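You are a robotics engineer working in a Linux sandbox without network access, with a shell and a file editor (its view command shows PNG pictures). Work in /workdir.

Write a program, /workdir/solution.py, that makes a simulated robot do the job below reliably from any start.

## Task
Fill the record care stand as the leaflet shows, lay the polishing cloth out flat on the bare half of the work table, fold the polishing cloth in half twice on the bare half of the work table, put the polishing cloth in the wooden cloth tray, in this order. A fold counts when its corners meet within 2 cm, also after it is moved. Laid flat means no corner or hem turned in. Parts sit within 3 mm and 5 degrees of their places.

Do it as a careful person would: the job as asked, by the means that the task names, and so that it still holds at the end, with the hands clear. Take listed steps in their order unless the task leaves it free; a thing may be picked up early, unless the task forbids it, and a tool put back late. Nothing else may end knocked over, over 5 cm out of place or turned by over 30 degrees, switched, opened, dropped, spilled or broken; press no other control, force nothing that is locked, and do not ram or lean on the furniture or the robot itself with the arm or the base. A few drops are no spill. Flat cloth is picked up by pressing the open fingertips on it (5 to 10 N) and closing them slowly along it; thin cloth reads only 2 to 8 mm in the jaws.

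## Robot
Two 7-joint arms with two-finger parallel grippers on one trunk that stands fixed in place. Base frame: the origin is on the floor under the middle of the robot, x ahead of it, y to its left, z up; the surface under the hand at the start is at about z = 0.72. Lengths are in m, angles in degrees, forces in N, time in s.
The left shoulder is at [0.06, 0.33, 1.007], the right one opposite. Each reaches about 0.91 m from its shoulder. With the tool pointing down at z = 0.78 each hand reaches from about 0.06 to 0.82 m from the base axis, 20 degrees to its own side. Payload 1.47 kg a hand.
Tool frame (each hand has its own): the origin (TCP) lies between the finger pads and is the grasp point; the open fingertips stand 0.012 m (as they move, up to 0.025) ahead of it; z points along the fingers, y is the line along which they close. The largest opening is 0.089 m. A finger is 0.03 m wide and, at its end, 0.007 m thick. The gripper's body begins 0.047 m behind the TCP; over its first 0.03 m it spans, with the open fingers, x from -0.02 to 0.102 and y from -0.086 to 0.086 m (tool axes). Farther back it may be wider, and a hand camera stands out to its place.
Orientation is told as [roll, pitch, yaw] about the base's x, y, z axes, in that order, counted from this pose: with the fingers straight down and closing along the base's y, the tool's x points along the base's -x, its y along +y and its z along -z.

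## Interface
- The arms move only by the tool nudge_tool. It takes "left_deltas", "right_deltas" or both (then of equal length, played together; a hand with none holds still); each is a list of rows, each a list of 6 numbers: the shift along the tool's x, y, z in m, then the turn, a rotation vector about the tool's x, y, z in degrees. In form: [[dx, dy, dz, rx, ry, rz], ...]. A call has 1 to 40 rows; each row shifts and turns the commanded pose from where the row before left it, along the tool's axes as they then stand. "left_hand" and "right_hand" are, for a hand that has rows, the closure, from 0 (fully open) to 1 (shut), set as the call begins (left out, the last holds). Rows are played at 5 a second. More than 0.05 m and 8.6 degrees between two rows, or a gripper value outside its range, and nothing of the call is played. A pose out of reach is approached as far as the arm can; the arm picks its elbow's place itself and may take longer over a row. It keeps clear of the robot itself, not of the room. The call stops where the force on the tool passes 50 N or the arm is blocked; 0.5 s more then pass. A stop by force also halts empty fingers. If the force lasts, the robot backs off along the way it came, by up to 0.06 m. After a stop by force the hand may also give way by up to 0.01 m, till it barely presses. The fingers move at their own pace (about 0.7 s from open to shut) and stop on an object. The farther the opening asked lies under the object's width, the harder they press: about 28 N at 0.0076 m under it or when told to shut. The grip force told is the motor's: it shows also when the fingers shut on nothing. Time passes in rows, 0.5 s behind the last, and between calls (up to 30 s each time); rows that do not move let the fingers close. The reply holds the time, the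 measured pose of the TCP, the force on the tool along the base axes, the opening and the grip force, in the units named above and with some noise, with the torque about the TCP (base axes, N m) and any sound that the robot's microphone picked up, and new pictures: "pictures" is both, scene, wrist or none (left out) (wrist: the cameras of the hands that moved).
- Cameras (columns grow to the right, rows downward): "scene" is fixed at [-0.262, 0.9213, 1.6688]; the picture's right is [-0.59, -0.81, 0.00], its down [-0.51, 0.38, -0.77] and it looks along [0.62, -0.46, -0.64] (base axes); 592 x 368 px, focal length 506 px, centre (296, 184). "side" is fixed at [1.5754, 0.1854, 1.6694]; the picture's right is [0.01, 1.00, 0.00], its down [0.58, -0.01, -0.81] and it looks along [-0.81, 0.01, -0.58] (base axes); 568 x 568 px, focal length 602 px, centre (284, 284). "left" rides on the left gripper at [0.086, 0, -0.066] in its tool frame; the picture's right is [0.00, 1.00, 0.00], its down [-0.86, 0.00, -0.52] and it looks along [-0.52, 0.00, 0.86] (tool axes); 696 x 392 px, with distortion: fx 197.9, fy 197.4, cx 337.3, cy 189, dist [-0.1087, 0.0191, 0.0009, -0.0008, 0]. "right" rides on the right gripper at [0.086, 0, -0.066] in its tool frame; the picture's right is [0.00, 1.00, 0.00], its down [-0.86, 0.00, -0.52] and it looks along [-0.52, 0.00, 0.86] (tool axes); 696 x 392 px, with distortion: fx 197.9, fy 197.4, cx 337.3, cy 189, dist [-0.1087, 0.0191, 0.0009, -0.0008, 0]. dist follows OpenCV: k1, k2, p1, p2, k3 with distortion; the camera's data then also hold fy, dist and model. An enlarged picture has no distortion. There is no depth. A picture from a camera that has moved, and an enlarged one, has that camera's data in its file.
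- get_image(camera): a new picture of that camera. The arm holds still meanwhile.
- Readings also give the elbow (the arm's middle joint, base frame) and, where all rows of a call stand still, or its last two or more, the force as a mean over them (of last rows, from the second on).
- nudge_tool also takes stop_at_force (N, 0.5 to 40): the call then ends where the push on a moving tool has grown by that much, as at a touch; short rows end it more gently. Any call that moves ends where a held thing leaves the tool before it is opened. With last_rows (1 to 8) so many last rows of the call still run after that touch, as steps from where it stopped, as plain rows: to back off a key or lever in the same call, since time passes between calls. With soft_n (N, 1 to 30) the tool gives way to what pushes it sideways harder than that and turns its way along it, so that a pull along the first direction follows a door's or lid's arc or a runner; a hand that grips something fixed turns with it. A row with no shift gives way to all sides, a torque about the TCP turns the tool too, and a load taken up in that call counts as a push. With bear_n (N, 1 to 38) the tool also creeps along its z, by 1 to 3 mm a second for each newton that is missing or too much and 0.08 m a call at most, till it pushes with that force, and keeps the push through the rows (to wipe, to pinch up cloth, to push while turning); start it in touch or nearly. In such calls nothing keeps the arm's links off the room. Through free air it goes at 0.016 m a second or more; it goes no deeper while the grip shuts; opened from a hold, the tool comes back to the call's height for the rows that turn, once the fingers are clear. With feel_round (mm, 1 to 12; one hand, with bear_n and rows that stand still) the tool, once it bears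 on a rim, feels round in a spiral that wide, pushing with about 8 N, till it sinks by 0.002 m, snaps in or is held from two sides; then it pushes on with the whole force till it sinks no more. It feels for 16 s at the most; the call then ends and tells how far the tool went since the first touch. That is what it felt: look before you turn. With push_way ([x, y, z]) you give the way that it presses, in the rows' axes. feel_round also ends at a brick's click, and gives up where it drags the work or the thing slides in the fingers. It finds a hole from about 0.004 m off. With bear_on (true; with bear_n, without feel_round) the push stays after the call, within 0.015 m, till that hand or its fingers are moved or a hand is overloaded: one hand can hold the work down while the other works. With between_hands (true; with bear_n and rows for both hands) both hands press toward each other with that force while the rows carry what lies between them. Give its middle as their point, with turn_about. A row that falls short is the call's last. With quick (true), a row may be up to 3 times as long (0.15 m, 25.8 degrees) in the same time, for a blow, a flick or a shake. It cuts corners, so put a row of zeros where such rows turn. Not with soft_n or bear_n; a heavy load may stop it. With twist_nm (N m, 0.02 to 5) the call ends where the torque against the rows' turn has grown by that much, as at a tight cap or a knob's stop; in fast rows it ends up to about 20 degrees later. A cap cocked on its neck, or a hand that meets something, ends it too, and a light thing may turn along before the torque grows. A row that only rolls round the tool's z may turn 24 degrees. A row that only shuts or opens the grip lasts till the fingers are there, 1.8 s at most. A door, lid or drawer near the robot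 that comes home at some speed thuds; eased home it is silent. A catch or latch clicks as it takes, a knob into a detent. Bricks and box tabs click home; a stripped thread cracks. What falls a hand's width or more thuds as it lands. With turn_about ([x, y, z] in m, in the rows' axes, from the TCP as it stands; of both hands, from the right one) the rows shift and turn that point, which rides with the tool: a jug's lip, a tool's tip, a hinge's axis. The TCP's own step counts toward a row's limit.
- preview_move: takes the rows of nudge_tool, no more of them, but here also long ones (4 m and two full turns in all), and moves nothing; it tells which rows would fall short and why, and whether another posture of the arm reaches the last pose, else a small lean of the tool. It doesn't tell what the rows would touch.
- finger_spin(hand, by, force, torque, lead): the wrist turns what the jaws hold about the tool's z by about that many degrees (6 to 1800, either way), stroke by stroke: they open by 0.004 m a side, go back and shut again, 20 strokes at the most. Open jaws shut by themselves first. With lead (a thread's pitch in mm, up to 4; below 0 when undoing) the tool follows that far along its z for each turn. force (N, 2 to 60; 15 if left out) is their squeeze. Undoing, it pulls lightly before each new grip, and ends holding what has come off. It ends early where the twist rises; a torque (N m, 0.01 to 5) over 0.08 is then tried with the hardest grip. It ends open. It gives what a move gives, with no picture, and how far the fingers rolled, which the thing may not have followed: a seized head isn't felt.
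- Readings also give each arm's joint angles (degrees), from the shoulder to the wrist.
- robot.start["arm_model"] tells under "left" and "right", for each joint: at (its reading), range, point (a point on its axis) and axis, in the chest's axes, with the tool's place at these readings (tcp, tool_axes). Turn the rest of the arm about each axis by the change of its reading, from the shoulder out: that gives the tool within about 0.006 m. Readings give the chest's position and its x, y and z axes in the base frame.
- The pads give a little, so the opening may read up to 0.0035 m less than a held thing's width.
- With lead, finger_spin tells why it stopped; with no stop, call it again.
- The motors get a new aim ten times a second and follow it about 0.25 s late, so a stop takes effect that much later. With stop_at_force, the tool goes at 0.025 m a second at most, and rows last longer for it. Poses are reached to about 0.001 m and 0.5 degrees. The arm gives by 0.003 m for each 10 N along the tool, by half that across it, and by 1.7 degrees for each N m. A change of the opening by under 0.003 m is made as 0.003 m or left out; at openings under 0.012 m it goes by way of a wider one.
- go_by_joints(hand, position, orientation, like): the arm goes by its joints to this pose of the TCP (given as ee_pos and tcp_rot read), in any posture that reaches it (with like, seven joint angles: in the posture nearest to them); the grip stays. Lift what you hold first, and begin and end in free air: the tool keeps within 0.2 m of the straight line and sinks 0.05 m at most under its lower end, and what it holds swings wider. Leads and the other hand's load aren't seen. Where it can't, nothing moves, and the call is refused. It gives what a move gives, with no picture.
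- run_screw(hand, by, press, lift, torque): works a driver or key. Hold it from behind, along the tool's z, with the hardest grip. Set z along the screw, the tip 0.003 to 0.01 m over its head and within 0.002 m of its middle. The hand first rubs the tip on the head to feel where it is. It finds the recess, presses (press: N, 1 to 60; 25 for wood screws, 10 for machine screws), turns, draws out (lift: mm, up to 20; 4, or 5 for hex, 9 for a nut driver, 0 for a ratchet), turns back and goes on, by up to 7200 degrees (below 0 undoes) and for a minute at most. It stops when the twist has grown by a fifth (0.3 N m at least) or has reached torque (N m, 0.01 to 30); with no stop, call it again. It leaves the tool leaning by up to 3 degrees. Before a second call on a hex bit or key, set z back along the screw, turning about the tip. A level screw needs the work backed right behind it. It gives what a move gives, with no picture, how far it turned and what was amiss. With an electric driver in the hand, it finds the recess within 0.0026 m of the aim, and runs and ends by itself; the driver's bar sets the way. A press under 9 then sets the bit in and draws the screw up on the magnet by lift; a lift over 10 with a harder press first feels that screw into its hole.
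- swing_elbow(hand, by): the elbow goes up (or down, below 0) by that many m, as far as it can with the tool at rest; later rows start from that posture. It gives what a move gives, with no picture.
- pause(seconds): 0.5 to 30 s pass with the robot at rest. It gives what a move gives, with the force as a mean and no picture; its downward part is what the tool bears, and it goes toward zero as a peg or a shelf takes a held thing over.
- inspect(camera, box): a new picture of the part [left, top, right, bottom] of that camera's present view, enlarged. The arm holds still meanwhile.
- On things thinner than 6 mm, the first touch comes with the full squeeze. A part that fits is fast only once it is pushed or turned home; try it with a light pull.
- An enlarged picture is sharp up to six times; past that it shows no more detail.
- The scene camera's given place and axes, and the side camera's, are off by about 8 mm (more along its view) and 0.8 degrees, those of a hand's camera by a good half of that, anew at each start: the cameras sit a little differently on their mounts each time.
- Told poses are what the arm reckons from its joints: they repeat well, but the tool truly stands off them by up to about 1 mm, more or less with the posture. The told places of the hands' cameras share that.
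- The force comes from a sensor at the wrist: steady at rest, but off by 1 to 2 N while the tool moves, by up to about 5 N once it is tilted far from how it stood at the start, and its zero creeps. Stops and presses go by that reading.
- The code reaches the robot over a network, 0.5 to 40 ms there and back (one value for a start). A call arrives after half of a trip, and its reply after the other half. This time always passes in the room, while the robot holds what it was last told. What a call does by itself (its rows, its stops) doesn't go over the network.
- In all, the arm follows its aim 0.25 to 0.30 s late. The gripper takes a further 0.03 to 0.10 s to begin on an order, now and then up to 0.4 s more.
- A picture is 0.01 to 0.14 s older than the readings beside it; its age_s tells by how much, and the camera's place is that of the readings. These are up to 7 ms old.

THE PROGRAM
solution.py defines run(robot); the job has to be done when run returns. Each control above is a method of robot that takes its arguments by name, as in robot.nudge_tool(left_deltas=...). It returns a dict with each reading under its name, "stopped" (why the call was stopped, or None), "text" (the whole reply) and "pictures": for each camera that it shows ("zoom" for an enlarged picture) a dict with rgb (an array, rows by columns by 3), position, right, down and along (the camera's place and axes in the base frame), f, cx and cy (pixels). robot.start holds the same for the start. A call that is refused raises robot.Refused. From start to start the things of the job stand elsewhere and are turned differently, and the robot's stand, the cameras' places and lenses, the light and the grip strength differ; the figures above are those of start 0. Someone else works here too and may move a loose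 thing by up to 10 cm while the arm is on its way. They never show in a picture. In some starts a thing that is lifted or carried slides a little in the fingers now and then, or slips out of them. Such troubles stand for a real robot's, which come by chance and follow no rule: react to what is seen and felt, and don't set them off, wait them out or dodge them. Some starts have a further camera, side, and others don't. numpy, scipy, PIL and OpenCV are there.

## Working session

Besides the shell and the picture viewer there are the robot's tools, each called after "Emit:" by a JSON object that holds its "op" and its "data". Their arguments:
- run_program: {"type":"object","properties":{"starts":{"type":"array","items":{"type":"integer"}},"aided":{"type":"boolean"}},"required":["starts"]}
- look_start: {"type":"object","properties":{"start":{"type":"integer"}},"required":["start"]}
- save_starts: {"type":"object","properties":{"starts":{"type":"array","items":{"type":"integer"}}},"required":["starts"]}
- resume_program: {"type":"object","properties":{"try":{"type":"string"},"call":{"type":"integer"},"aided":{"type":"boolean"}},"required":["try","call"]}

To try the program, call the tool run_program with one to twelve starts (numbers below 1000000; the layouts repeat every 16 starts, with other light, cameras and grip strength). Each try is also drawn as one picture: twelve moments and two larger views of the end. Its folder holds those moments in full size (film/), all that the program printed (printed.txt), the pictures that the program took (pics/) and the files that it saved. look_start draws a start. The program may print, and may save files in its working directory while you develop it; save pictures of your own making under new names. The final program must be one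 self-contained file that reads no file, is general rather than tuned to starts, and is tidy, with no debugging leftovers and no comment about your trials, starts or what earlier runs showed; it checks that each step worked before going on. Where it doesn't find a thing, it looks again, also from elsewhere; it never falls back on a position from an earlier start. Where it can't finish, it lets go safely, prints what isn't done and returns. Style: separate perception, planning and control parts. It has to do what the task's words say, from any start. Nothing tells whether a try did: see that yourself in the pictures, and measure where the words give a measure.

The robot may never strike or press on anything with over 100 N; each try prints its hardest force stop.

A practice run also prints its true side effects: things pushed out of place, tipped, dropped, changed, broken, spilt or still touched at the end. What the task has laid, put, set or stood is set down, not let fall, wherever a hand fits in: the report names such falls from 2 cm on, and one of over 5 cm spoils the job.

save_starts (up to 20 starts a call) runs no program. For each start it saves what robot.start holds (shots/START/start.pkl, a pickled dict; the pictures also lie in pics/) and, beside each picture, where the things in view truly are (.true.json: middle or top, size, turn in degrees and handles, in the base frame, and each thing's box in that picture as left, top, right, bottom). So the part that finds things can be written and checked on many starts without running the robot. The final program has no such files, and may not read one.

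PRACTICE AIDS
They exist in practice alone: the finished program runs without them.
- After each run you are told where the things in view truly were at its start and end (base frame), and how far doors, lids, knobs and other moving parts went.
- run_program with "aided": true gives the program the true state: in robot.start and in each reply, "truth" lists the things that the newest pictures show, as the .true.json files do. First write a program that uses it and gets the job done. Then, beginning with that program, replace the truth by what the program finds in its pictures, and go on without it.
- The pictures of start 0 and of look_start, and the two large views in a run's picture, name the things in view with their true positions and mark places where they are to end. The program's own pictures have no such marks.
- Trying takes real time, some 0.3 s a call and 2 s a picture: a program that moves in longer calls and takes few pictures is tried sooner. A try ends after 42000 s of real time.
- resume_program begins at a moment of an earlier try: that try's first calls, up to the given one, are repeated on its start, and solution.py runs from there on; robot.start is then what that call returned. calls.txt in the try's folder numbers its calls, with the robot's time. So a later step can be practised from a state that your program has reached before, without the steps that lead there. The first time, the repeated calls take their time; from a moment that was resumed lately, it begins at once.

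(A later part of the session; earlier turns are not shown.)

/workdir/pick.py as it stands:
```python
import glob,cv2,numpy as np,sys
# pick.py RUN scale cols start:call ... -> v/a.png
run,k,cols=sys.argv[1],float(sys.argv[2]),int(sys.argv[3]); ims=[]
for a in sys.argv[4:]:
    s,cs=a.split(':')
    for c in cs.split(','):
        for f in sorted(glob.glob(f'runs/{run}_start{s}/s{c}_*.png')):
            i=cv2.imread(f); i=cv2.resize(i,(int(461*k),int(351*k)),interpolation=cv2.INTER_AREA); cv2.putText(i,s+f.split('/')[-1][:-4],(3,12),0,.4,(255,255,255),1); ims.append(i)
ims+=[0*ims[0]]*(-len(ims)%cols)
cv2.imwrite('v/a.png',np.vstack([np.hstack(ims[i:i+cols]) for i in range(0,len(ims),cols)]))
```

View /workdir/v/a.png

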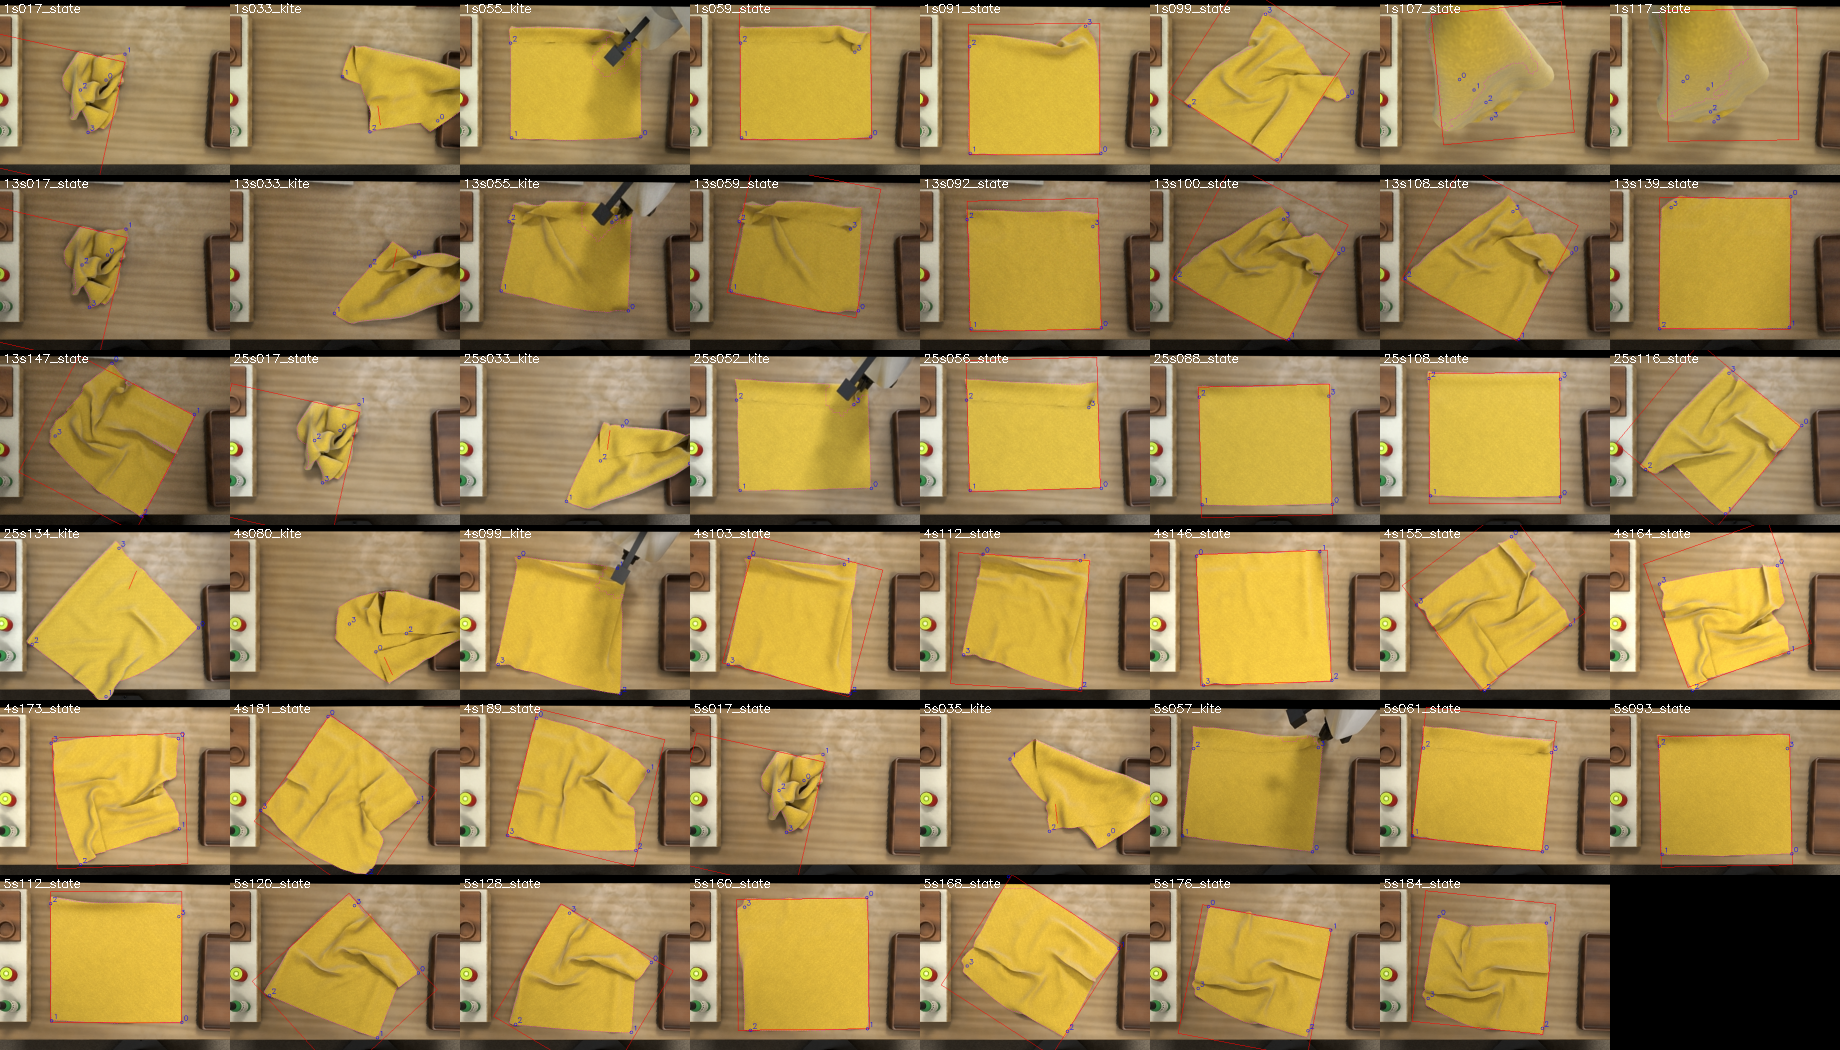

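```bash
cd /workdir && for s in 13 25 5 1 29 32 18; do echo == $s; awk '/SEEN/{a=$0; getline; b=$0} /> lay_by_near_hem/{f=1; print b} f{print} /SEEN/{if(f) {print b; exit}}' runs/087_start$s/log.txt | grep -E "TRUE|GAPS|SEEN" | cut -c1-230; done; awk '/> lay_by_near_hem/{f=1} f{print} /SEEN/{if(f) exit}' runs/087_start13/log.txt | sed -n 10,40p | cut -c1-230
```

```text
== 13
106.8   TRUE [[70, -128, 14], [118, 177, 2], [284, 159, 3], [266, -109, 16]] open 0.71 top 38 sides [197. 309. 167. 269.] MEET 358
123.4   GAPS hem [(2.1, 24), (2.3, 3)] 
161.6   TRUE [[29, -160, 7], [26, 154, 2], [289, 164, 1], [273, -139, 1]] open 0.9 top 16 sides [245. 314. 263. 303.] MEET 415
180.5   TRUE [[207, -178, 8], [2, -58, 2], [148, 215, 1], [291, -44, 1]] open 0.67 top 41 sides [157. 238. 310. 296.] MEET 397
194.8   TRUE [[209, -185, 8], [2, -58, 2], [148, 216, 1], [309, -43, 7]] open 0.71 top 42 sides [173. 243. 311. 305.] MEET 406
194.8   TRUE [[209, -185, 8], [2, -58, 2], [148, 216, 1], [309, -43, 7]] open 0.71 top 42 sides [173. 243. 311. 305.] MEET 406
209.3   GAPS hem [(2.1, 24), (2.3, 4)] 
247.9   TRUE [[344, -158, 2], [30, -155, 1], [26, 157, 1], [318, 130, 1]] open 0.99 top 16 sides [289. 314. 312. 293.] MEET 448
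266.8   TRUE [[365, 7, 4], [241, -190, 1], [-3, -64, 1], [190, 144, 1]] open 0.72 top 47 sides [222. 233. 275. 284.] MEET 375
285.2   GAPS first [(0.0, 19), (2.1, 4)] 
296.1   TRUE [[141, 58, 6], [159, -121, 1], [114, -310, 62], [203, -111, 19]] open 0.4 top 62 sides [180. 180. 204. 222.] MEET 373
312.1   GAPS second [(2.3, 24), (2.1, 4)] 
330.3   TRUE [[183, 220, 3], [253, 85, 1], [265, -123, 25], [310, 95, 26]] open 0.4 top 35 sides [180. 153. 210. 223.] MEET 354
337.2   TRUE [[183, 220, 3], [253, 85, 1], [303, -184, 6], [310, 95, 25]] open 0.41 top 34 sides [180. 153. 273. 280.] MEET 422
364.4   GAPS first [(0.0, 18), (2.1, 24)] 
375.3   TRUE [[137, -281, 39], [110, -121, 9], [209, -20, 1], [104, -161, 16]] open 0.3 top 70 sides [127. 165. 142. 176.] MEET 273
404.8   GAPS second [(2.1, 24), (2.1, 24)] 
424.7   TRUE [[283, -88, 13], [198, 56, 15], [274, 193, 1], [151, -28, 50]] open 0.45 top 50 sides [150. 168. 156. 257.] MEET 281
435.1   TRUE [[282, -86, 20], [198, 56, 15], [274, 193, 1], [151, -28, 50]] open 0.45 top 50 sides [147. 165. 156. 257.] MEET 280
435.1   TRUE [[282, -86, 20], [198, 56, 15], [274, 193, 1], [151, -28, 50]] open 0.45 top 50 sides [147. 165. 156. 257.] MEET 280
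== 25
107.5   TRUE [[64, -159, 1], [59, 157, 2], [276, 164, 1], [258, -129, 17]] open 0.82 top 21 sides [198. 316. 217. 294.] MEET 387
126.1   GAPS hem [(2.4, 2), (2.4, 3)] 
163.9   TRUE [[26, -162, 1], [24, 151, 1], [283, 158, 1], [286, -153, 8]] open 0.89 top 17 sides [260. 313. 259. 311.] MEET 410
188.3   GAPS corners [(0.0, 17), (0.0, 16)] 
198.2   TRUE [[44, -158, 1], [46, 154, 1], [328, 159, 1], [327, -157, 4]] open 0.96 top 9 sides [283. 312. 282. 316.] MEET 426
217.5   TRUE [[215, -184, 1], [2, -2, 1], [109, 191, 1], [340, -10, 5]] open 0.69 top 31 sides [215. 280. 220. 306.] MEET 389
239.2   GAPS first [(0.0, 15), (1.5, 1)] 
250.0   TRUE [[149, -200, 1], [-17, 21, -24], [109, 200, 1], [340, -10, 5]] open 0.82 top 31 sides [270. 278. 220. 312.] MEET 402
268.9   GAPS second [(2.0, 22), (0.9, 0)] 
287.4   TRUE [[153, 100, 1], [-28, 174, -2], [29, 185, 19], [263, 207, 28]] open 0.38 top 52 sides [156. 196.  62. 235.] MEET 294
294.3   TRUE [[153, 100, 1], [-28, 174, -2], [29, 185, 19], [263, 207, 28]] open 0.38 top 52 sides [156. 196.  62. 235.] MEET 294
311.0   TRUE [[158, -23, 1], [18, 110, 2], [74, 104, 14], [285, 83, 1]] open 0.37 top 33 sides [165. 194.  58. 212.] MEET 268
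347.0   TRUE [[151, -24, 1], [15, 111, 1], [71, 114, 16], [285, 81, 1]] open 0.37 top 33 sides [170. 192.  58. 217.] MEET 272
372.7   GAPS first [(0.0, 18), (2.0, 22)] 
383.4   TRUE [[113, -52, 1], [120, -303, 74], [169, -312, 52], [171, -59, 1]] open 0.31 top 80 sides [ 58. 261.  54. 258.] MEET 271
404.2   GAPS second [(2.4, 22), (2.0, 22)] 
422.2   TRUE [[217, 127, 2], [271, -119, 39], [320, -128, 17], [291, 121, 15]] open 0.29 top 39 sides [ 75. 255.  54. 251.] MEET 275
436.8   GAPS second [(11.2, 19), (2.0, 21)] 
459.1   TRUE [[278, 148, 1], [285, -153, 18], [349, -127, 27], [168, 29, 4]] open 0.41 top 30 sides [162. 302.  71. 240.] MEET 302
459.1   TRUE [[278, 148, 1], [285, -153, 18], [349, -127, 27], [168, 29, 4]] open 0.41 top 30 sides [162. 302.  71. 240.] MEET 302
== 5
111.1   TRUE [[31, -114, 1], [70, 198, 1], [281, 172, 2], [270, -135, 2]] open 0.84 top 17 sides [240. 314. 213. 307.] MEET 388
128.1   GAPS hem [(1.9, 28), (2.5, 6)] 
167.5   TRUE [[27, -160, 1], [25, 152, 1], [286, 159, 1], [280, -150, 1]] open 0.9 top 16 sides [253. 312. 261. 309.] MEET 412
191.3   GAPS corners [(0.0, 22), (0.0, 21)] 
201.2   TRUE [[42, -160, 1], [46, 153, 1], [328, 155, 1], [297, -154, 2]] open 0.9 top 16 sides [255. 313. 282. 311.] MEET 426
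220.5   TRUE [[161, -176, 1], [5, -78, 1], [107, 182, 1], [322, -23, 4]] open 0.7 top 28 sides [223. 184. 278. 297.] MEET 362
239.8   TRUE [[187, -183, 1], [18, -135, 1], [37, 143, 1], [304, 13, 4]] open 0.69 top 26 sides [229. 175. 279. 297.] MEET 358
239.8   TRUE [[187, -183, 1], [18, -135, 1], [37, 143, 1], [304, 13, 4]] open 0.69 top 26 sides [229. 175. 279. 297.] MEET 358
258.8   GAPS hem [(3.1, 8), (1.9, 10)] 
303.7   TRUE [[343, -149, 1], [27, -150, 1], [23, 131, 1], [319, 145, 0]] open 0.98 top 15 sides [295. 316. 281. 296.] MEET 424
322.7   TRUE [[392, 63, 1], [220, -202, 1], [20, -77, 1], [178, 164, 0]] open 0.82 top 28 sides [237. 316. 235. 288.] MEET 397
342.0   TRUE [[320, 135, 1], [265, -158, 1], [21, -103, 1], [124, 161, 0]] open 0.75 top 24 sides [198. 298. 249. 283.] MEET 382
361.3   TRUE [[296, 134, 1], [280, -124, 1], [27, -114, 1], [100, 161, 0]] open 0.71 top 31 sides [198. 258. 253. 285.] MEET 366
382.4   GAPS first [(0.0, 23), (2.5, 4)] 
393.0   TRUE [[66, 56, 1], [205, -196, 1], [124, -313, 57], [147, -161, 6]] open 0.34 top 59 sides [231. 287. 153. 162.] MEET 378
425.4   GAPS second [(1.9, 28), (2.5, 4)] 
443.6   TRUE [[134, 158, 1], [238, 146, 1], [274, -110, 21], [51, -26, 1]] open 0.62 top 31 sides [202. 105. 259. 239.] MEET 303
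451.2   TRUE [[134, 158, 1], [238, 147, 1], [291, -122, 4], [51, -26, 1]] open 0.63 top 31 sides [202. 105. 274. 259.] MEET 321
451.2   TRUE [[134, 158, 1], [238, 147, 1], [291, -122, 4], [51, -26, 1]] open 0.63 top 31 sides [202. 105. 274. 259.] MEET 321
== 1
114.5   TRUE [[67, -159, 13], [65, 152, 6], [293, 154, 2], [271, -121, 1]] open 0.83 top 25 sides [208. 311. 228. 276.] MEET 386
131.4   GAPS hem [(2.0, 12), (2.0, 12)] 
170.1   TRUE [[28, -159, 8], [28, 156, 4], [285, 157, 1], [334, -121, 14]] open 0.89 top 30 sides [308. 315. 257. 284.] MEET 414
189.3   TRUE [[164, -200, 1], [12, -29, 4], [142, 181, 1], [362, -1, 11]] open 0.67 top 27 sides [280. 229. 247. 286.] MEET 382
208.4   TRUE [[206, 85, 174], [180, 50, 205], [150, 21, 78], [111, 8, 60]] open 0.15 top 343 sides [167.  53. 134.  45.] MEET 167
223.1   TRUE [[201, 101, 179], [183, 40, 204], [128, 35, 80], [103, 26, 58]] open 0.16 top 343 sides [173.  68. 136.  34.] MEET 173
258.4   TRUE [[170, 83, 165], [188, 24, 200], [126, 31, 74], [95, 14, 57]] open 0.15 top 342 sides [148.  71. 141.  39.] MEET 171
295.0   TRUE [[170, 85, 163], [187, 25, 197], [118, 37, 75], [93, 19, 52]] open 0.15 top 338 sides [150.  71. 141.  38.] MEET 173
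332.6   TRUE [[175, 80, 164], [189, 23, 200], [124, 31, 77], [95, 17, 56]] open 0.15 top 342 sides [148.  69. 139.  38.] MEET 172
367.5   TRUE [[174, 84, 165], [189, 24, 200], [120, 35, 76], [95, 22, 55]] open 0.15 top 341 sides [149.  71. 142.  35.] MEET 173
403.1   TRUE [[174, 83, 170], [188, 23, 205], [119, 34, 82], [95, 19, 60]] open 0.15 top 346 sides [150.  71. 141.  36.] MEET 172
403.1   TRUE [[174, 83, 170], [188, 23, 205], [119, 34, 82], [95, 19, 60]] open 0.15 top 346 sides [150.  71. 141.  36.] MEET 172
== 29
114.7   TRUE [[96, -194, 3], [57, 117, 3], [271, 156, 1], [261, -147, 14]] open 0.78 top 18 sides [172. 313. 217. 303.] MEET 391
131.5   GAPS hem [(2.4, 5), (2.0, 10)] 
168.7   TRUE [[26, -161, 2], [25, 152, 2], [339, 158, 1], [337, -146, 6]] open 0.99 top 14 sides [311. 313. 314. 304.] MEET 447
194.8   GAPS corners [(0.0, 21), (0.0, 22)] 
204.1   TRUE [[16, -156, 1], [20, 155, 2], [336, 159, 1], [332, -157, 1]] open 1.0 top 9 sides [316. 311. 316. 316.] MEET 449
239.5   TRUE [[20, -160, 5], [19, 154, 3], [18, 161, 1], [19, -155, 4]] open 0.52 top 6 sides [  5. 314.   7. 316.] MEET 321
258.7   TRUE [[10, 27, 4], [322, 42, 3], [329, 44, 1], [15, 28, 3]] open 0.52 top 6 sides [  5. 312.   8. 314.] MEET 319
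279.9   GAPS ridge [(45.6, 0), (2.7, 28)] 
281.9   GAPS tent [(59.7, 0), (2.4, 28)] 
292.8   GAPS pinched [(2.7, 28), (2.4, 28)] LEN 249
292.8   TRUE [[50, 30, 4], [291, 15, 3], [306, 35, 1], [52, 31, 4]] open 0.41 top 37 sides [  2. 241.  26. 254.] MEET 256
319.2   TRUE [[24, 14, 5], [326, 13, 3], [335, 17, 1], [29, 17, 4]] open 0.47 top 30 sides [  6. 302.  10. 306.] MEET 311
338.5   TRUE [[20, -122, 5], [63, 171, 3], [62, 180, 1], [18, -117, 5]] open 0.47 top 29 sides [  5. 296.   9. 300.] MEET 305
338.5   TRUE [[20, -122, 5], [63, 171, 3], [62, 180, 1], [18, -117, 5]] open 0.47 top 29 sides [  5. 296.   9. 300.] MEET 305
358.5   GAPS hem [(3.6, 6), (3.2, 28)] 
415.4   TRUE [[-100, -116, -719], [-63, 74, -717], [-11, 121, -719], [34, -168, -719]] open 0.36 top -690 sides [144. 194.  69. 292.] MEET 292
== 32
121.5   TRUE [[105, -102, 18], [164, 201, 1], [369, 128, 1], [267, -136, 10]] open 0.67 top 43 sides [166. 309. 218. 283.] MEET 353
139.8   GAPS hem [(2.1, 27), (2.1, 27)] 
177.9   TRUE [[28, -165, 9], [24, 149, 1], [337, 146, 1], [333, -159, 1]] open 0.98 top 11 sides [305. 314. 313. 305.] MEET 438
213.9   TRUE [[21, -161, 10], [19, 153, 2], [19, 155, 1], [23, -156, 6]] open 0.51 top 11 sides [  7. 314.   2. 311.] MEET 316
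233.0   TRUE [[14, 26, 10], [324, 41, 2], [326, 42, 1], [17, 24, 6]] open 0.51 top 11 sides [  5. 310.   2. 310.] MEET 313
258.1   GAPS ridge [(45.6, 0), (3.6, 9)] 
260.0   GAPS tent [(59.7, 0), (3.6, 8)] 
270.1   GAPS pinched [(2.7, 12), (3.6, 8)] LEN 259
270.1   TRUE [[54, 31, 11], [301, 37, 2], [314, 32, 1], [45, 26, 5]] open 0.42 top 34 sides [ 12. 247.  14. 269.] MEET 269
295.9   TRUE [[31, 20, 13], [328, 20, 1], [333, 18, 1], [28, 15, 4]] open 0.47 top 29 sides [ 11. 297.   5. 305.] MEET 305
314.9   TRUE [[23, -140, 14], [46, 151, 1], [48, 156, 1], [27, -144, 4]] open 0.47 top 26 sides [ 11. 292.   5. 301.] MEET 301
314.9   TRUE [[23, -140, 14], [46, 151, 1], [48, 156, 1], [27, -144, 4]] open 0.47 top 26 sides [ 11. 292.   5. 301.] MEET 301
335.5   GAPS hem [(2.4, 6), (2.4, 6)] 
380.0   TRUE [[28, -157, 8], [27, 157, 1], [341, 156, 1], [337, -148, 1]] open 0.99 top 10 sides [309. 314. 314. 304.] MEET 443
414.1   TRUE [[23, -163, 10], [19, 151, 2], [18, 156, 1], [23, -156, 7]] open 0.51 top 11 sides [  8. 314.   5. 312.] MEET 319
439.4   TRUE [[12, 20, 9], [323, 40, 2], [328, 41, 1], [18, 20, 6]] open 0.51 top 11 sides [  7. 312.   5. 311.] MEET 317
458.6   TRUE [[17, -149, 11], [55, 161, 2], [56, 166, 1], [18, -143, 7]] open 0.5 top 16 sides [  7. 312.   5. 311.] MEET 318
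458.6   TRUE [[17, -149, 11], [55, 161, 2], [56, 166, 1], [18, -143, 7]] open 0.5 top 16 sides [  7. 312.   5. 311.] MEET 318
== 18
236.9   TRUE [[237, 130, 1], [263, -148, 19], [57, -49, 1], [155, 212, 1]] open 0.67 top 22 sides [116. 280. 228. 279.] MEET 376
264.3   GAPS hem [(2.0, 4), (2.0, 28)] 
307.8   TRUE [[320, 166, 1], [340, -136, 4], [28, -159, 1], [3, 151, 1]] open 0.97 top 13 sides [317. 303. 314. 311.] MEET 443
333.1   GAPS corners [(0.0, 22), (0.0, 22)] 
343.6   TRUE [[336, 166, 1], [335, -150, 3], [18, -150, 1], [17, 161, 1]] open 1.0 top 13 sides [319. 316. 317. 311.] MEET 449
378.3   TRUE [[17, 160, 1], [18, -154, 1], [18, -157, 1], [17, 153, 1]] open 0.52 top 15 sides [  7. 314.   3. 310.] MEET 317
397.7   TRUE [[328, 45, 1], [16, 31, 1], [14, 32, 1], [321, 45, 1]] open 0.51 top 16 sides [  7. 312.   2. 307.] MEET 314
419.4   GAPS ridge [(45.6, 0), (4.8, 7)] 
421.4   GAPS tent [(59.6, 0), (4.0, 5)] 
431.8   GAPS pinched [(12.0, 27), (4.0, 5)] LEN 249
431.8   TRUE [[313, 34, 1], [44, 31, 1], [43, 32, 2], [300, 37, 1]] open 0.43 top 35 sides [ 13. 269.   2. 257.] MEET 270
457.8   TRUE [[335, 19, 1], [25, 18, 1], [22, 17, 1], [323, 24, 1]] open 0.48 top 28 sides [ 13. 310.   3. 301.] MEET 313
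477.4   TRUE [[56, 185, 1], [22, -122, 1], [23, -126, 1], [49, 173, 1]] open 0.48 top 28 sides [ 14. 309.   4. 300.] MEET 313
477.4   TRUE [[56, 185, 1], [22, -122, 1], [23, -126, 1], [49, 173, 1]] open 0.48 top 28 sides [ 14. 309.   4. 300.] MEET 313
119.8 #68 nudge 3 {'left_hand': 0.66, 'right_hand': 0.66, 'bear_n': 8} l [480.9 188.1 745.7] [ 0.2 -0.2 79.9] gap 29.2 g1 F[0.2 0.7 8.6] r [434.9 -63.3 746.2] [  0.3  -0.1 -99.9] gap 29.2 g0 F[1.  0.6 6. ] 
121.0 #69 nudge 3 {'left_hand': 0.75, 'right_hand': 0.75, 'bear_n': 8} l [480.4 187.9 746. ] [ 0.2 -0.3 79.9] gap 21.6 g1 F[-0.1 -0.3  7.1] r [434.6 -62.7 746.4] [ -0.1   0.1 -99.8] gap 21.2 g0 F[-1.6  0.5  7.2] 
122.1 #70 nudge 3 {'left_hand': 1.0, 'right_hand': 1.0, 'bear_n': 8} l [480.1 188.2 745.4] [ 0.   0.  79.8] gap 2.1 g24 F[-0.3  0.   7.8] r [434.6 -63.2 745.9] [  0.3  -0.1 -99.7] gap 2.3 g4 F[-0.6  0.2  8.5] 
123.4 #71 nudge 4  l [478.  189.5 766.2] [ 0.4  0.  79.9] gap 2.1 g24 F[ 0.4  0.3 -0.2] r [433.2 -65.1 766.6] [  0.   -0.2 -99.8] gap 2.3 g3 F[-0.2  0.4 -0.4] 
123.4   GAPS hem [(2.1, 24), (2.3, 3)] 
126.8 #72 nudge 14  l [600.  170.8 994.6] [-0.1 -0.2 89.5] gap 2.1 g24 F[ 0.6  0.1 -0.3] r [598.5 -83.5 994.3] [  0.1  -0.2 -90.3] gap 2.3 g4 F[-0.3  0.2 -0.1] 
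128.5 #73 nudge 6  l [634.3 173.2 994.3] [-0.1 -0.2 90. ] gap 2.1 g24 F[-0.1  0.4 -0.3] r [634.4 -83.7 994. ] [  0.1  -0.2 -90.4] gap 2.3 g4 F[-0.3  0.1 -0.2] 
133.6 #74 nudge 23  l [305.5 171.9 753.2] [ 0.2  0.2 90. ] gap 2.1 g24 F[ 0.3 -0.4 -0.1] r [304.3 -83.4 754.2] [ -0.2   0.4 -89.9] gap 2.3 g4 F[-0.3  0.2  0. ] 
135.0 #75 nudge 2 {'left_hand': 0.66} l [305.5 171.9 753.2] [ 0.2  0.2 90. ] gap 29.9 g0 F[ 0.4 -0.2  0. ] 
136.7 #76 nudge 6  l [293.1 171.4 813.3] [ 0.1  0.2 90. ] gap 29.9 g0 F[ 0.3  0.4 -0.1] 
138.8 #77 nudge 8 {'left_hand': 1.0} l [460.5 174.7 779.4] [-0.1 -0.2 90. ] gap 0.0 g19 F[0.4 0.1 0.2] 
139.6 #78 nudge 1  l [459.2 175.4 774.3] [-0.1 -0.2 89.5] gap 0.0 g19 F[ 0.3  0.1 -0.2] 
141.3 #79 nudge 6  l [460.4 173.4 748.9] [ 0.1  0.2 90. ] gap 0.0 g19 F[-0.3  0.2  0.1] 
142.2 #80 nudge 2 {'bear_n': 4} l [460.5 173.8 745.5] [ 0.1  0.2 90. ] gap 0.0 g19 F[-0.2  0.   0.1] 
143.1 #81 nudge 2 {'bear_n': 4} l [460.8 173.7 745.1] [ 0.   0.2 90. ] gap 0.0 g19 F[-0.7  0.3  4.9] 
144.4 #82 nudge 2 {'right_hand': 0.66} r [304.2 -83.4 754.3] [ -0.1   0.4 -89.9] gap 30.4 g0 F[-0.1  0.3 -0.2] 
146.2 #83 nudge 6  r [291.8 -83.5 813.9] [ -0.4   0.1 -90. ] gap 30.4 g0 F[0.2 0.  0. ] 
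148.3 #84 nudge 8 {'right_hand': 1.0} r [459.8 -84.6 780.3] [  0.1  -0.2 -90. ] gap 0.0 g17 F[0.  0.2 0.2] 
149.0 #85 nudge 1  r [458.9 -85.4 774.6] [  0.1  -0.2 -90. ] gap 0.0 g17 F[-0.1  0.1  0.3] 
150.8 #86 nudge 6  r [459.5 -85.6 748.5] [  0.1   0.1 -90.5] gap 0.0 g18 F[-0.3  0.1  0. ] 
151.7 #87 nudge 2 {'bear_n': 4} r [459.  -84.9 745.6] [  0.1   0.1 -90.5] gap 0.0 g17 F[-0.5  0.4  1.7] 
152.6 #88 nudge 2 {'bear_n': 4} r [459.1 -84.8 745.5] [  0.2   0.1 -90.5] gap 0.0 g18 F[-1.3 -0.3  4.7] 
155.5 #89 nudge 12 {'bear_n': 4} l [581.  174.4 745.2] [ 0.1  0.2 89.9] gap 0.0 g19 F[-0.8  0.2  3.9] r [581.1 -85.6 745.6] [  0.1   0.1 -90. ] gap 0.0 g18 F[-1.3  0.2  4. ] 
156.8 #90 nudge 4  l [580.6 174.7 793. ] [ 0.1  0.2 90. ] gap 0.0 g19 F[0.2 0.2 0.2] r [581.5 -86.2 792.9] [  0.1   0.1 -90. ] gap 0.0 g18 F[-0.4  0.1 -0.3] 
161.6 #91 nudge 21 {'left_hand': 1.0} l [ 477.9   43.5 1078.2] [ 0.2 -3.3 -0.4] gap 0.0 g19 F[ 0.2  1.  -0.3] r [ 359.7 -359.8 1051.1] [ -0.1   0.2 -50. ] gap 0.0 g18 F[-0.1  0.   0. ] 
161.6 #92 look left
161.6   SEEN f0 area 0.91 [180.   2.] 1.3 sides [-3. -2. 22. -3.] [ 5. 17. 35.  2.] corners [-1. 37. 21.  7.] faults [ 3.  36.9 31.   6.7] hems [(0, 279), (-89, 251), (92, 240), (179, 281)] [('lift', 180), ('lift', 0)]
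```

```bash
cd /workdir && for d in src_ctx11 src_ctx13; do awk '/def lay_by_near_hem/{f=1} f{print} /lift_off/{if(f) exit}' $d/i_cloth.py; grep -n "HEM_INSET =" $d/*.py; done; python pick.py 087 1.0 4 '13:059,092' '25:056,088,108' '5:061,093,112' '1:059,091' '29:060,089'
```

```text
    def lay_by_near_hem(self, pinches):
        """Lifts the cloth by its near hem and lays it down toward the robot till that hem hangs over the table's edge.
        One hand after the other lets go and presses on the far part, and then both draw the hem back over the edge."""
        bench = self.bench
        bench.pinch(pinches, CREASE_OPENING)
        span = self.span() - 0.002
        self.carry_both([self.midway() + [0.01, 0, 0.03], [0.2, 0, 0.2], [0.28, 0, 0.25], [0.315, 0, 0.25]], span, 0.15, WIDE)
        self.carry_both([[0.31, 0, 0.232], [0.27, 0, 0.222], [0.23, 0, 0.207], [0.19, 0, 0.18], [0.08, 0, 0.075], [0.02, 0, 0.05],
                         [-0.022, 0, 0.046], [-0.02, 0, 0.02], [-0.014, 0, 0.008]], span, 0.12, WIDE)
        for side, sign in SIDES.items():
            bench.let_go([side], 0.03, [-0.012, 0, 0])
            bench.press({side: [0.15, sign * 0.13, 0]})
        bench.slide({side: [0.255, sign * 0.13, 0] for side, sign in SIDES.items()})
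        bench.lift_off(BOTH)
src_ctx11/f_cloth.py:8:HEM_INSET = 0.052
    def lay_by_near_hem(self, pinches):
        """Lifts the cloth by its near hem and lays it down toward the robot till that hem hangs over the table's edge.
        One hand after the other lets go and presses on the far part, and then both draw the hem back over the edge."""
        bench = self.bench
        bench.pinch(pinches, CREASE_OPENING)
        span = self.span() - 0.002
        self.carry_both([self.midway() + [0.01, 0, 0.03], [0.2, 0, 0.2], [0.28, 0, 0.25], [0.315, 0, 0.25]], span, 0.15, WIDE)
        self.carry_both([[0.31, 0, 0.232], [0.27, 0, 0.222], [0.23, 0, 0.207], [0.19, 0, 0.18], [0.08, 0, 0.075], [0.02, 0, 0.05],
                         [-0.022, 0, 0.046], [-0.02, 0, 0.02], [-0.014, 0, 0.008]], span, 0.12, WIDE)
        for side, sign in SIDES.items():
            bench.let_go([side], 0.03, [-0.012, 0, 0])
            bench.press({side: [0.14, sign * 0.13, 0]})
        bench.slide({side: [0.262, sign * 0.13, 0] for side, sign in SIDES.items()})
        bench.lift_off(BOTH)
src_ctx13/f_cloth.py:8:HEM_INSET = 0.052
```

View /workdir/v/a.png

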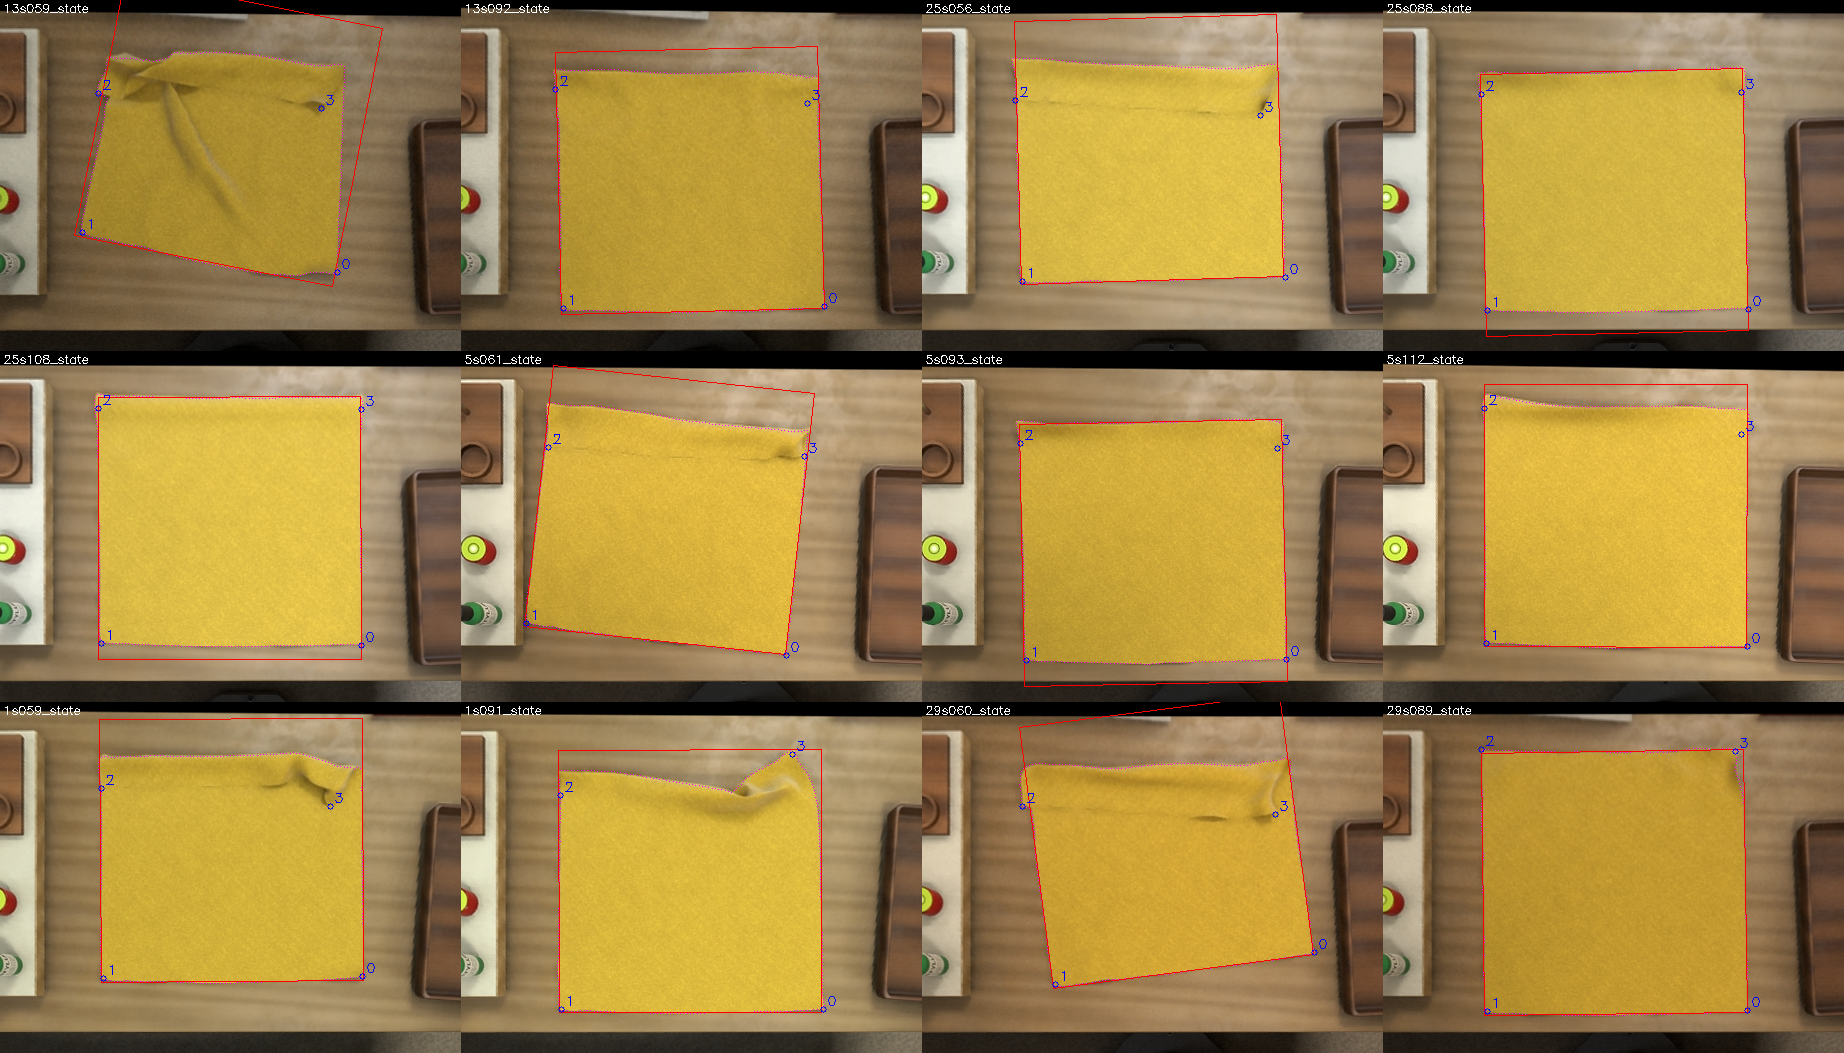

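```bash
cd /workdir && cp -r src src_ctx14 && cat > solution.py <<'E'
import time
def run(robot):
    t=time.time(); robot.pause(seconds=4); print(time.strftime('%H:%M:%S',time.gmtime(t)), round(time.time()-t))
E
```

```text
(no output)
```

Emit:
{"op": "run_program", "data": {"starts": [1], "aided": true}}

```text
start 1: the program ran to its end; ended at 5 s after 1 calls; force stops 0; side effects: none; picture: runs/088_start1/film.png
truly, at the start (base frame, m): record wash bottle middle [0.63, 0.465, 0.8], turned -90.0 degrees; stylus fluid vial middle [0.55, 0.285, 0.78], turned -90.0 degrees; record weight middle [0.625, 0.38, 0.766], turned -90.0 degrees; single adaptor middle [0.548, 0.346, 0.754], turned -90.0 degrees; velvet record brush middle [0.547, 0.446, 0.763], turned -86.0 degrees; bubble level middle [0.62, 0.295, 0.757], turned -90.0 degrees; polishing cloth middle [0.654, 0.084, 0.742], its own corners [[0.674, 0.063, 0.721], [0.736, 0.018, 0.725], [0.65, 0.124, 0.721], [0.548, 0.106, 0.721]], 21% lying open; bare half of the work table top [0.75, 0.31, 0.72], turned -90.0 degrees; tray top [0.616, -0.298, 0.725], turned -94.0 degrees; cream care board middle [0.665, 0.38, 0.734], turned -90.0 degrees; record care stand middle [0.75, 0.38, 0.76], turned -90.0 degrees; wooden cloth tray middle [0.616, -0.298, 0.731], turned -94.0 degrees
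truly, at the end (base frame, m): record wash bottle middle [0.63, 0.465, 0.8], turned -90.0 degrees; stylus fluid vial middle [0.55, 0.285, 0.78], turned -90.0 degrees; record weight middle [0.625, 0.38, 0.766], turned -90.0 degrees; single adaptor middle [0.548, 0.346, 0.754], turned -90.0 degrees; velvet record brush middle [0.547, 0.446, 0.763], turned -86.0 degrees; bubble level middle [0.62, 0.295, 0.757], turned -90.0 degrees; polishing cloth middle [0.654, 0.084, 0.742], its own corners [[0.674, 0.063, 0.721], [0.736, 0.018, 0.725], [0.65, 0.124, 0.721], [0.548, 0.106, 0.721]], 21% lying open; bare half of the work table top [0.75, 0.31, 0.72], turned -90.0 degrees; tray top [0.616, -0.298, 0.725], turned -94.0 degrees; cream care board middle [0.665, 0.38, 0.734], turned -90.0 degrees; record care stand middle [0.75, 0.38, 0.76], turned -90.0 degrees; wooden cloth tray middle [0.616, -0.298, 0.731], turned -94.0 degrees
23:48:43 11
```

Emit:
{"op": "run_program", "data": {"starts": [3], "aided": true}}

```text
start 3: the program ran to its end; ended at 5 s after 1 calls; force stops 0; side effects: none; picture: runs/089_start3/film.png
truly, at the start (base frame, m): record wash bottle middle [0.63, 0.565, 0.8], turned -90.0 degrees; stylus fluid vial middle [0.55, 0.385, 0.78], turned -90.0 degrees; record weight middle [0.625, 0.48, 0.766], turned -90.0 degrees; single adaptor middle [0.548, 0.446, 0.754], turned -90.0 degrees; velvet record brush middle [0.547, 0.546, 0.763], turned -86.0 degrees; bubble level middle [0.62, 0.395, 0.757], turned -90.0 degrees; polishing cloth middle [0.654, 0.184, 0.742], its own corners [[0.674, 0.163, 0.721], [0.736, 0.118, 0.725], [0.65, 0.224, 0.721], [0.549, 0.206, 0.721]], 21% lying open; bare half of the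 work table top [0.75, 0.41, 0.72], turned -90.0 degrees; tray top [0.617, -0.22, 0.725], turned -90.0 degrees; wooden cloth tray middle [0.617, -0.22, 0.731], turned -90.0 degrees; cream care board middle [0.665, 0.48, 0.734], turned -90.0 degrees
truly, at the end (base frame, m): record wash bottle middle [0.63, 0.565, 0.8], turned -90.0 degrees; stylus fluid vial middle [0.55, 0.385, 0.78], turned -90.0 degrees; record weight middle [0.625, 0.48, 0.766], turned -90.0 degrees; single adaptor middle [0.548, 0.446, 0.754], turned -90.0 degrees; velvet record brush middle [0.547, 0.546, 0.763], turned -86.0 degrees; bubble level middle [0.62, 0.395, 0.757], turned -90.0 degrees; polishing cloth middle [0.654, 0.184, 0.742], its own corners [[0.674, 0.163, 0.721], [0.736, 0.118, 0.725], [0.65, 0.224, 0.721], [0.549, 0.206, 0.721]], 21% lying open; bare half of the work table top [0.75, 0.41, 0.72], turned -90.0 degrees; tray top [0.617, -0.22, 0.725], turned -90.0 degrees; wooden cloth tray middle [0.617, -0.22, 0.731], turned -90.0 degrees; cream care board middle [0.665, 0.48, 0.734], turned -90.0 degrees
23:50:31 13
```

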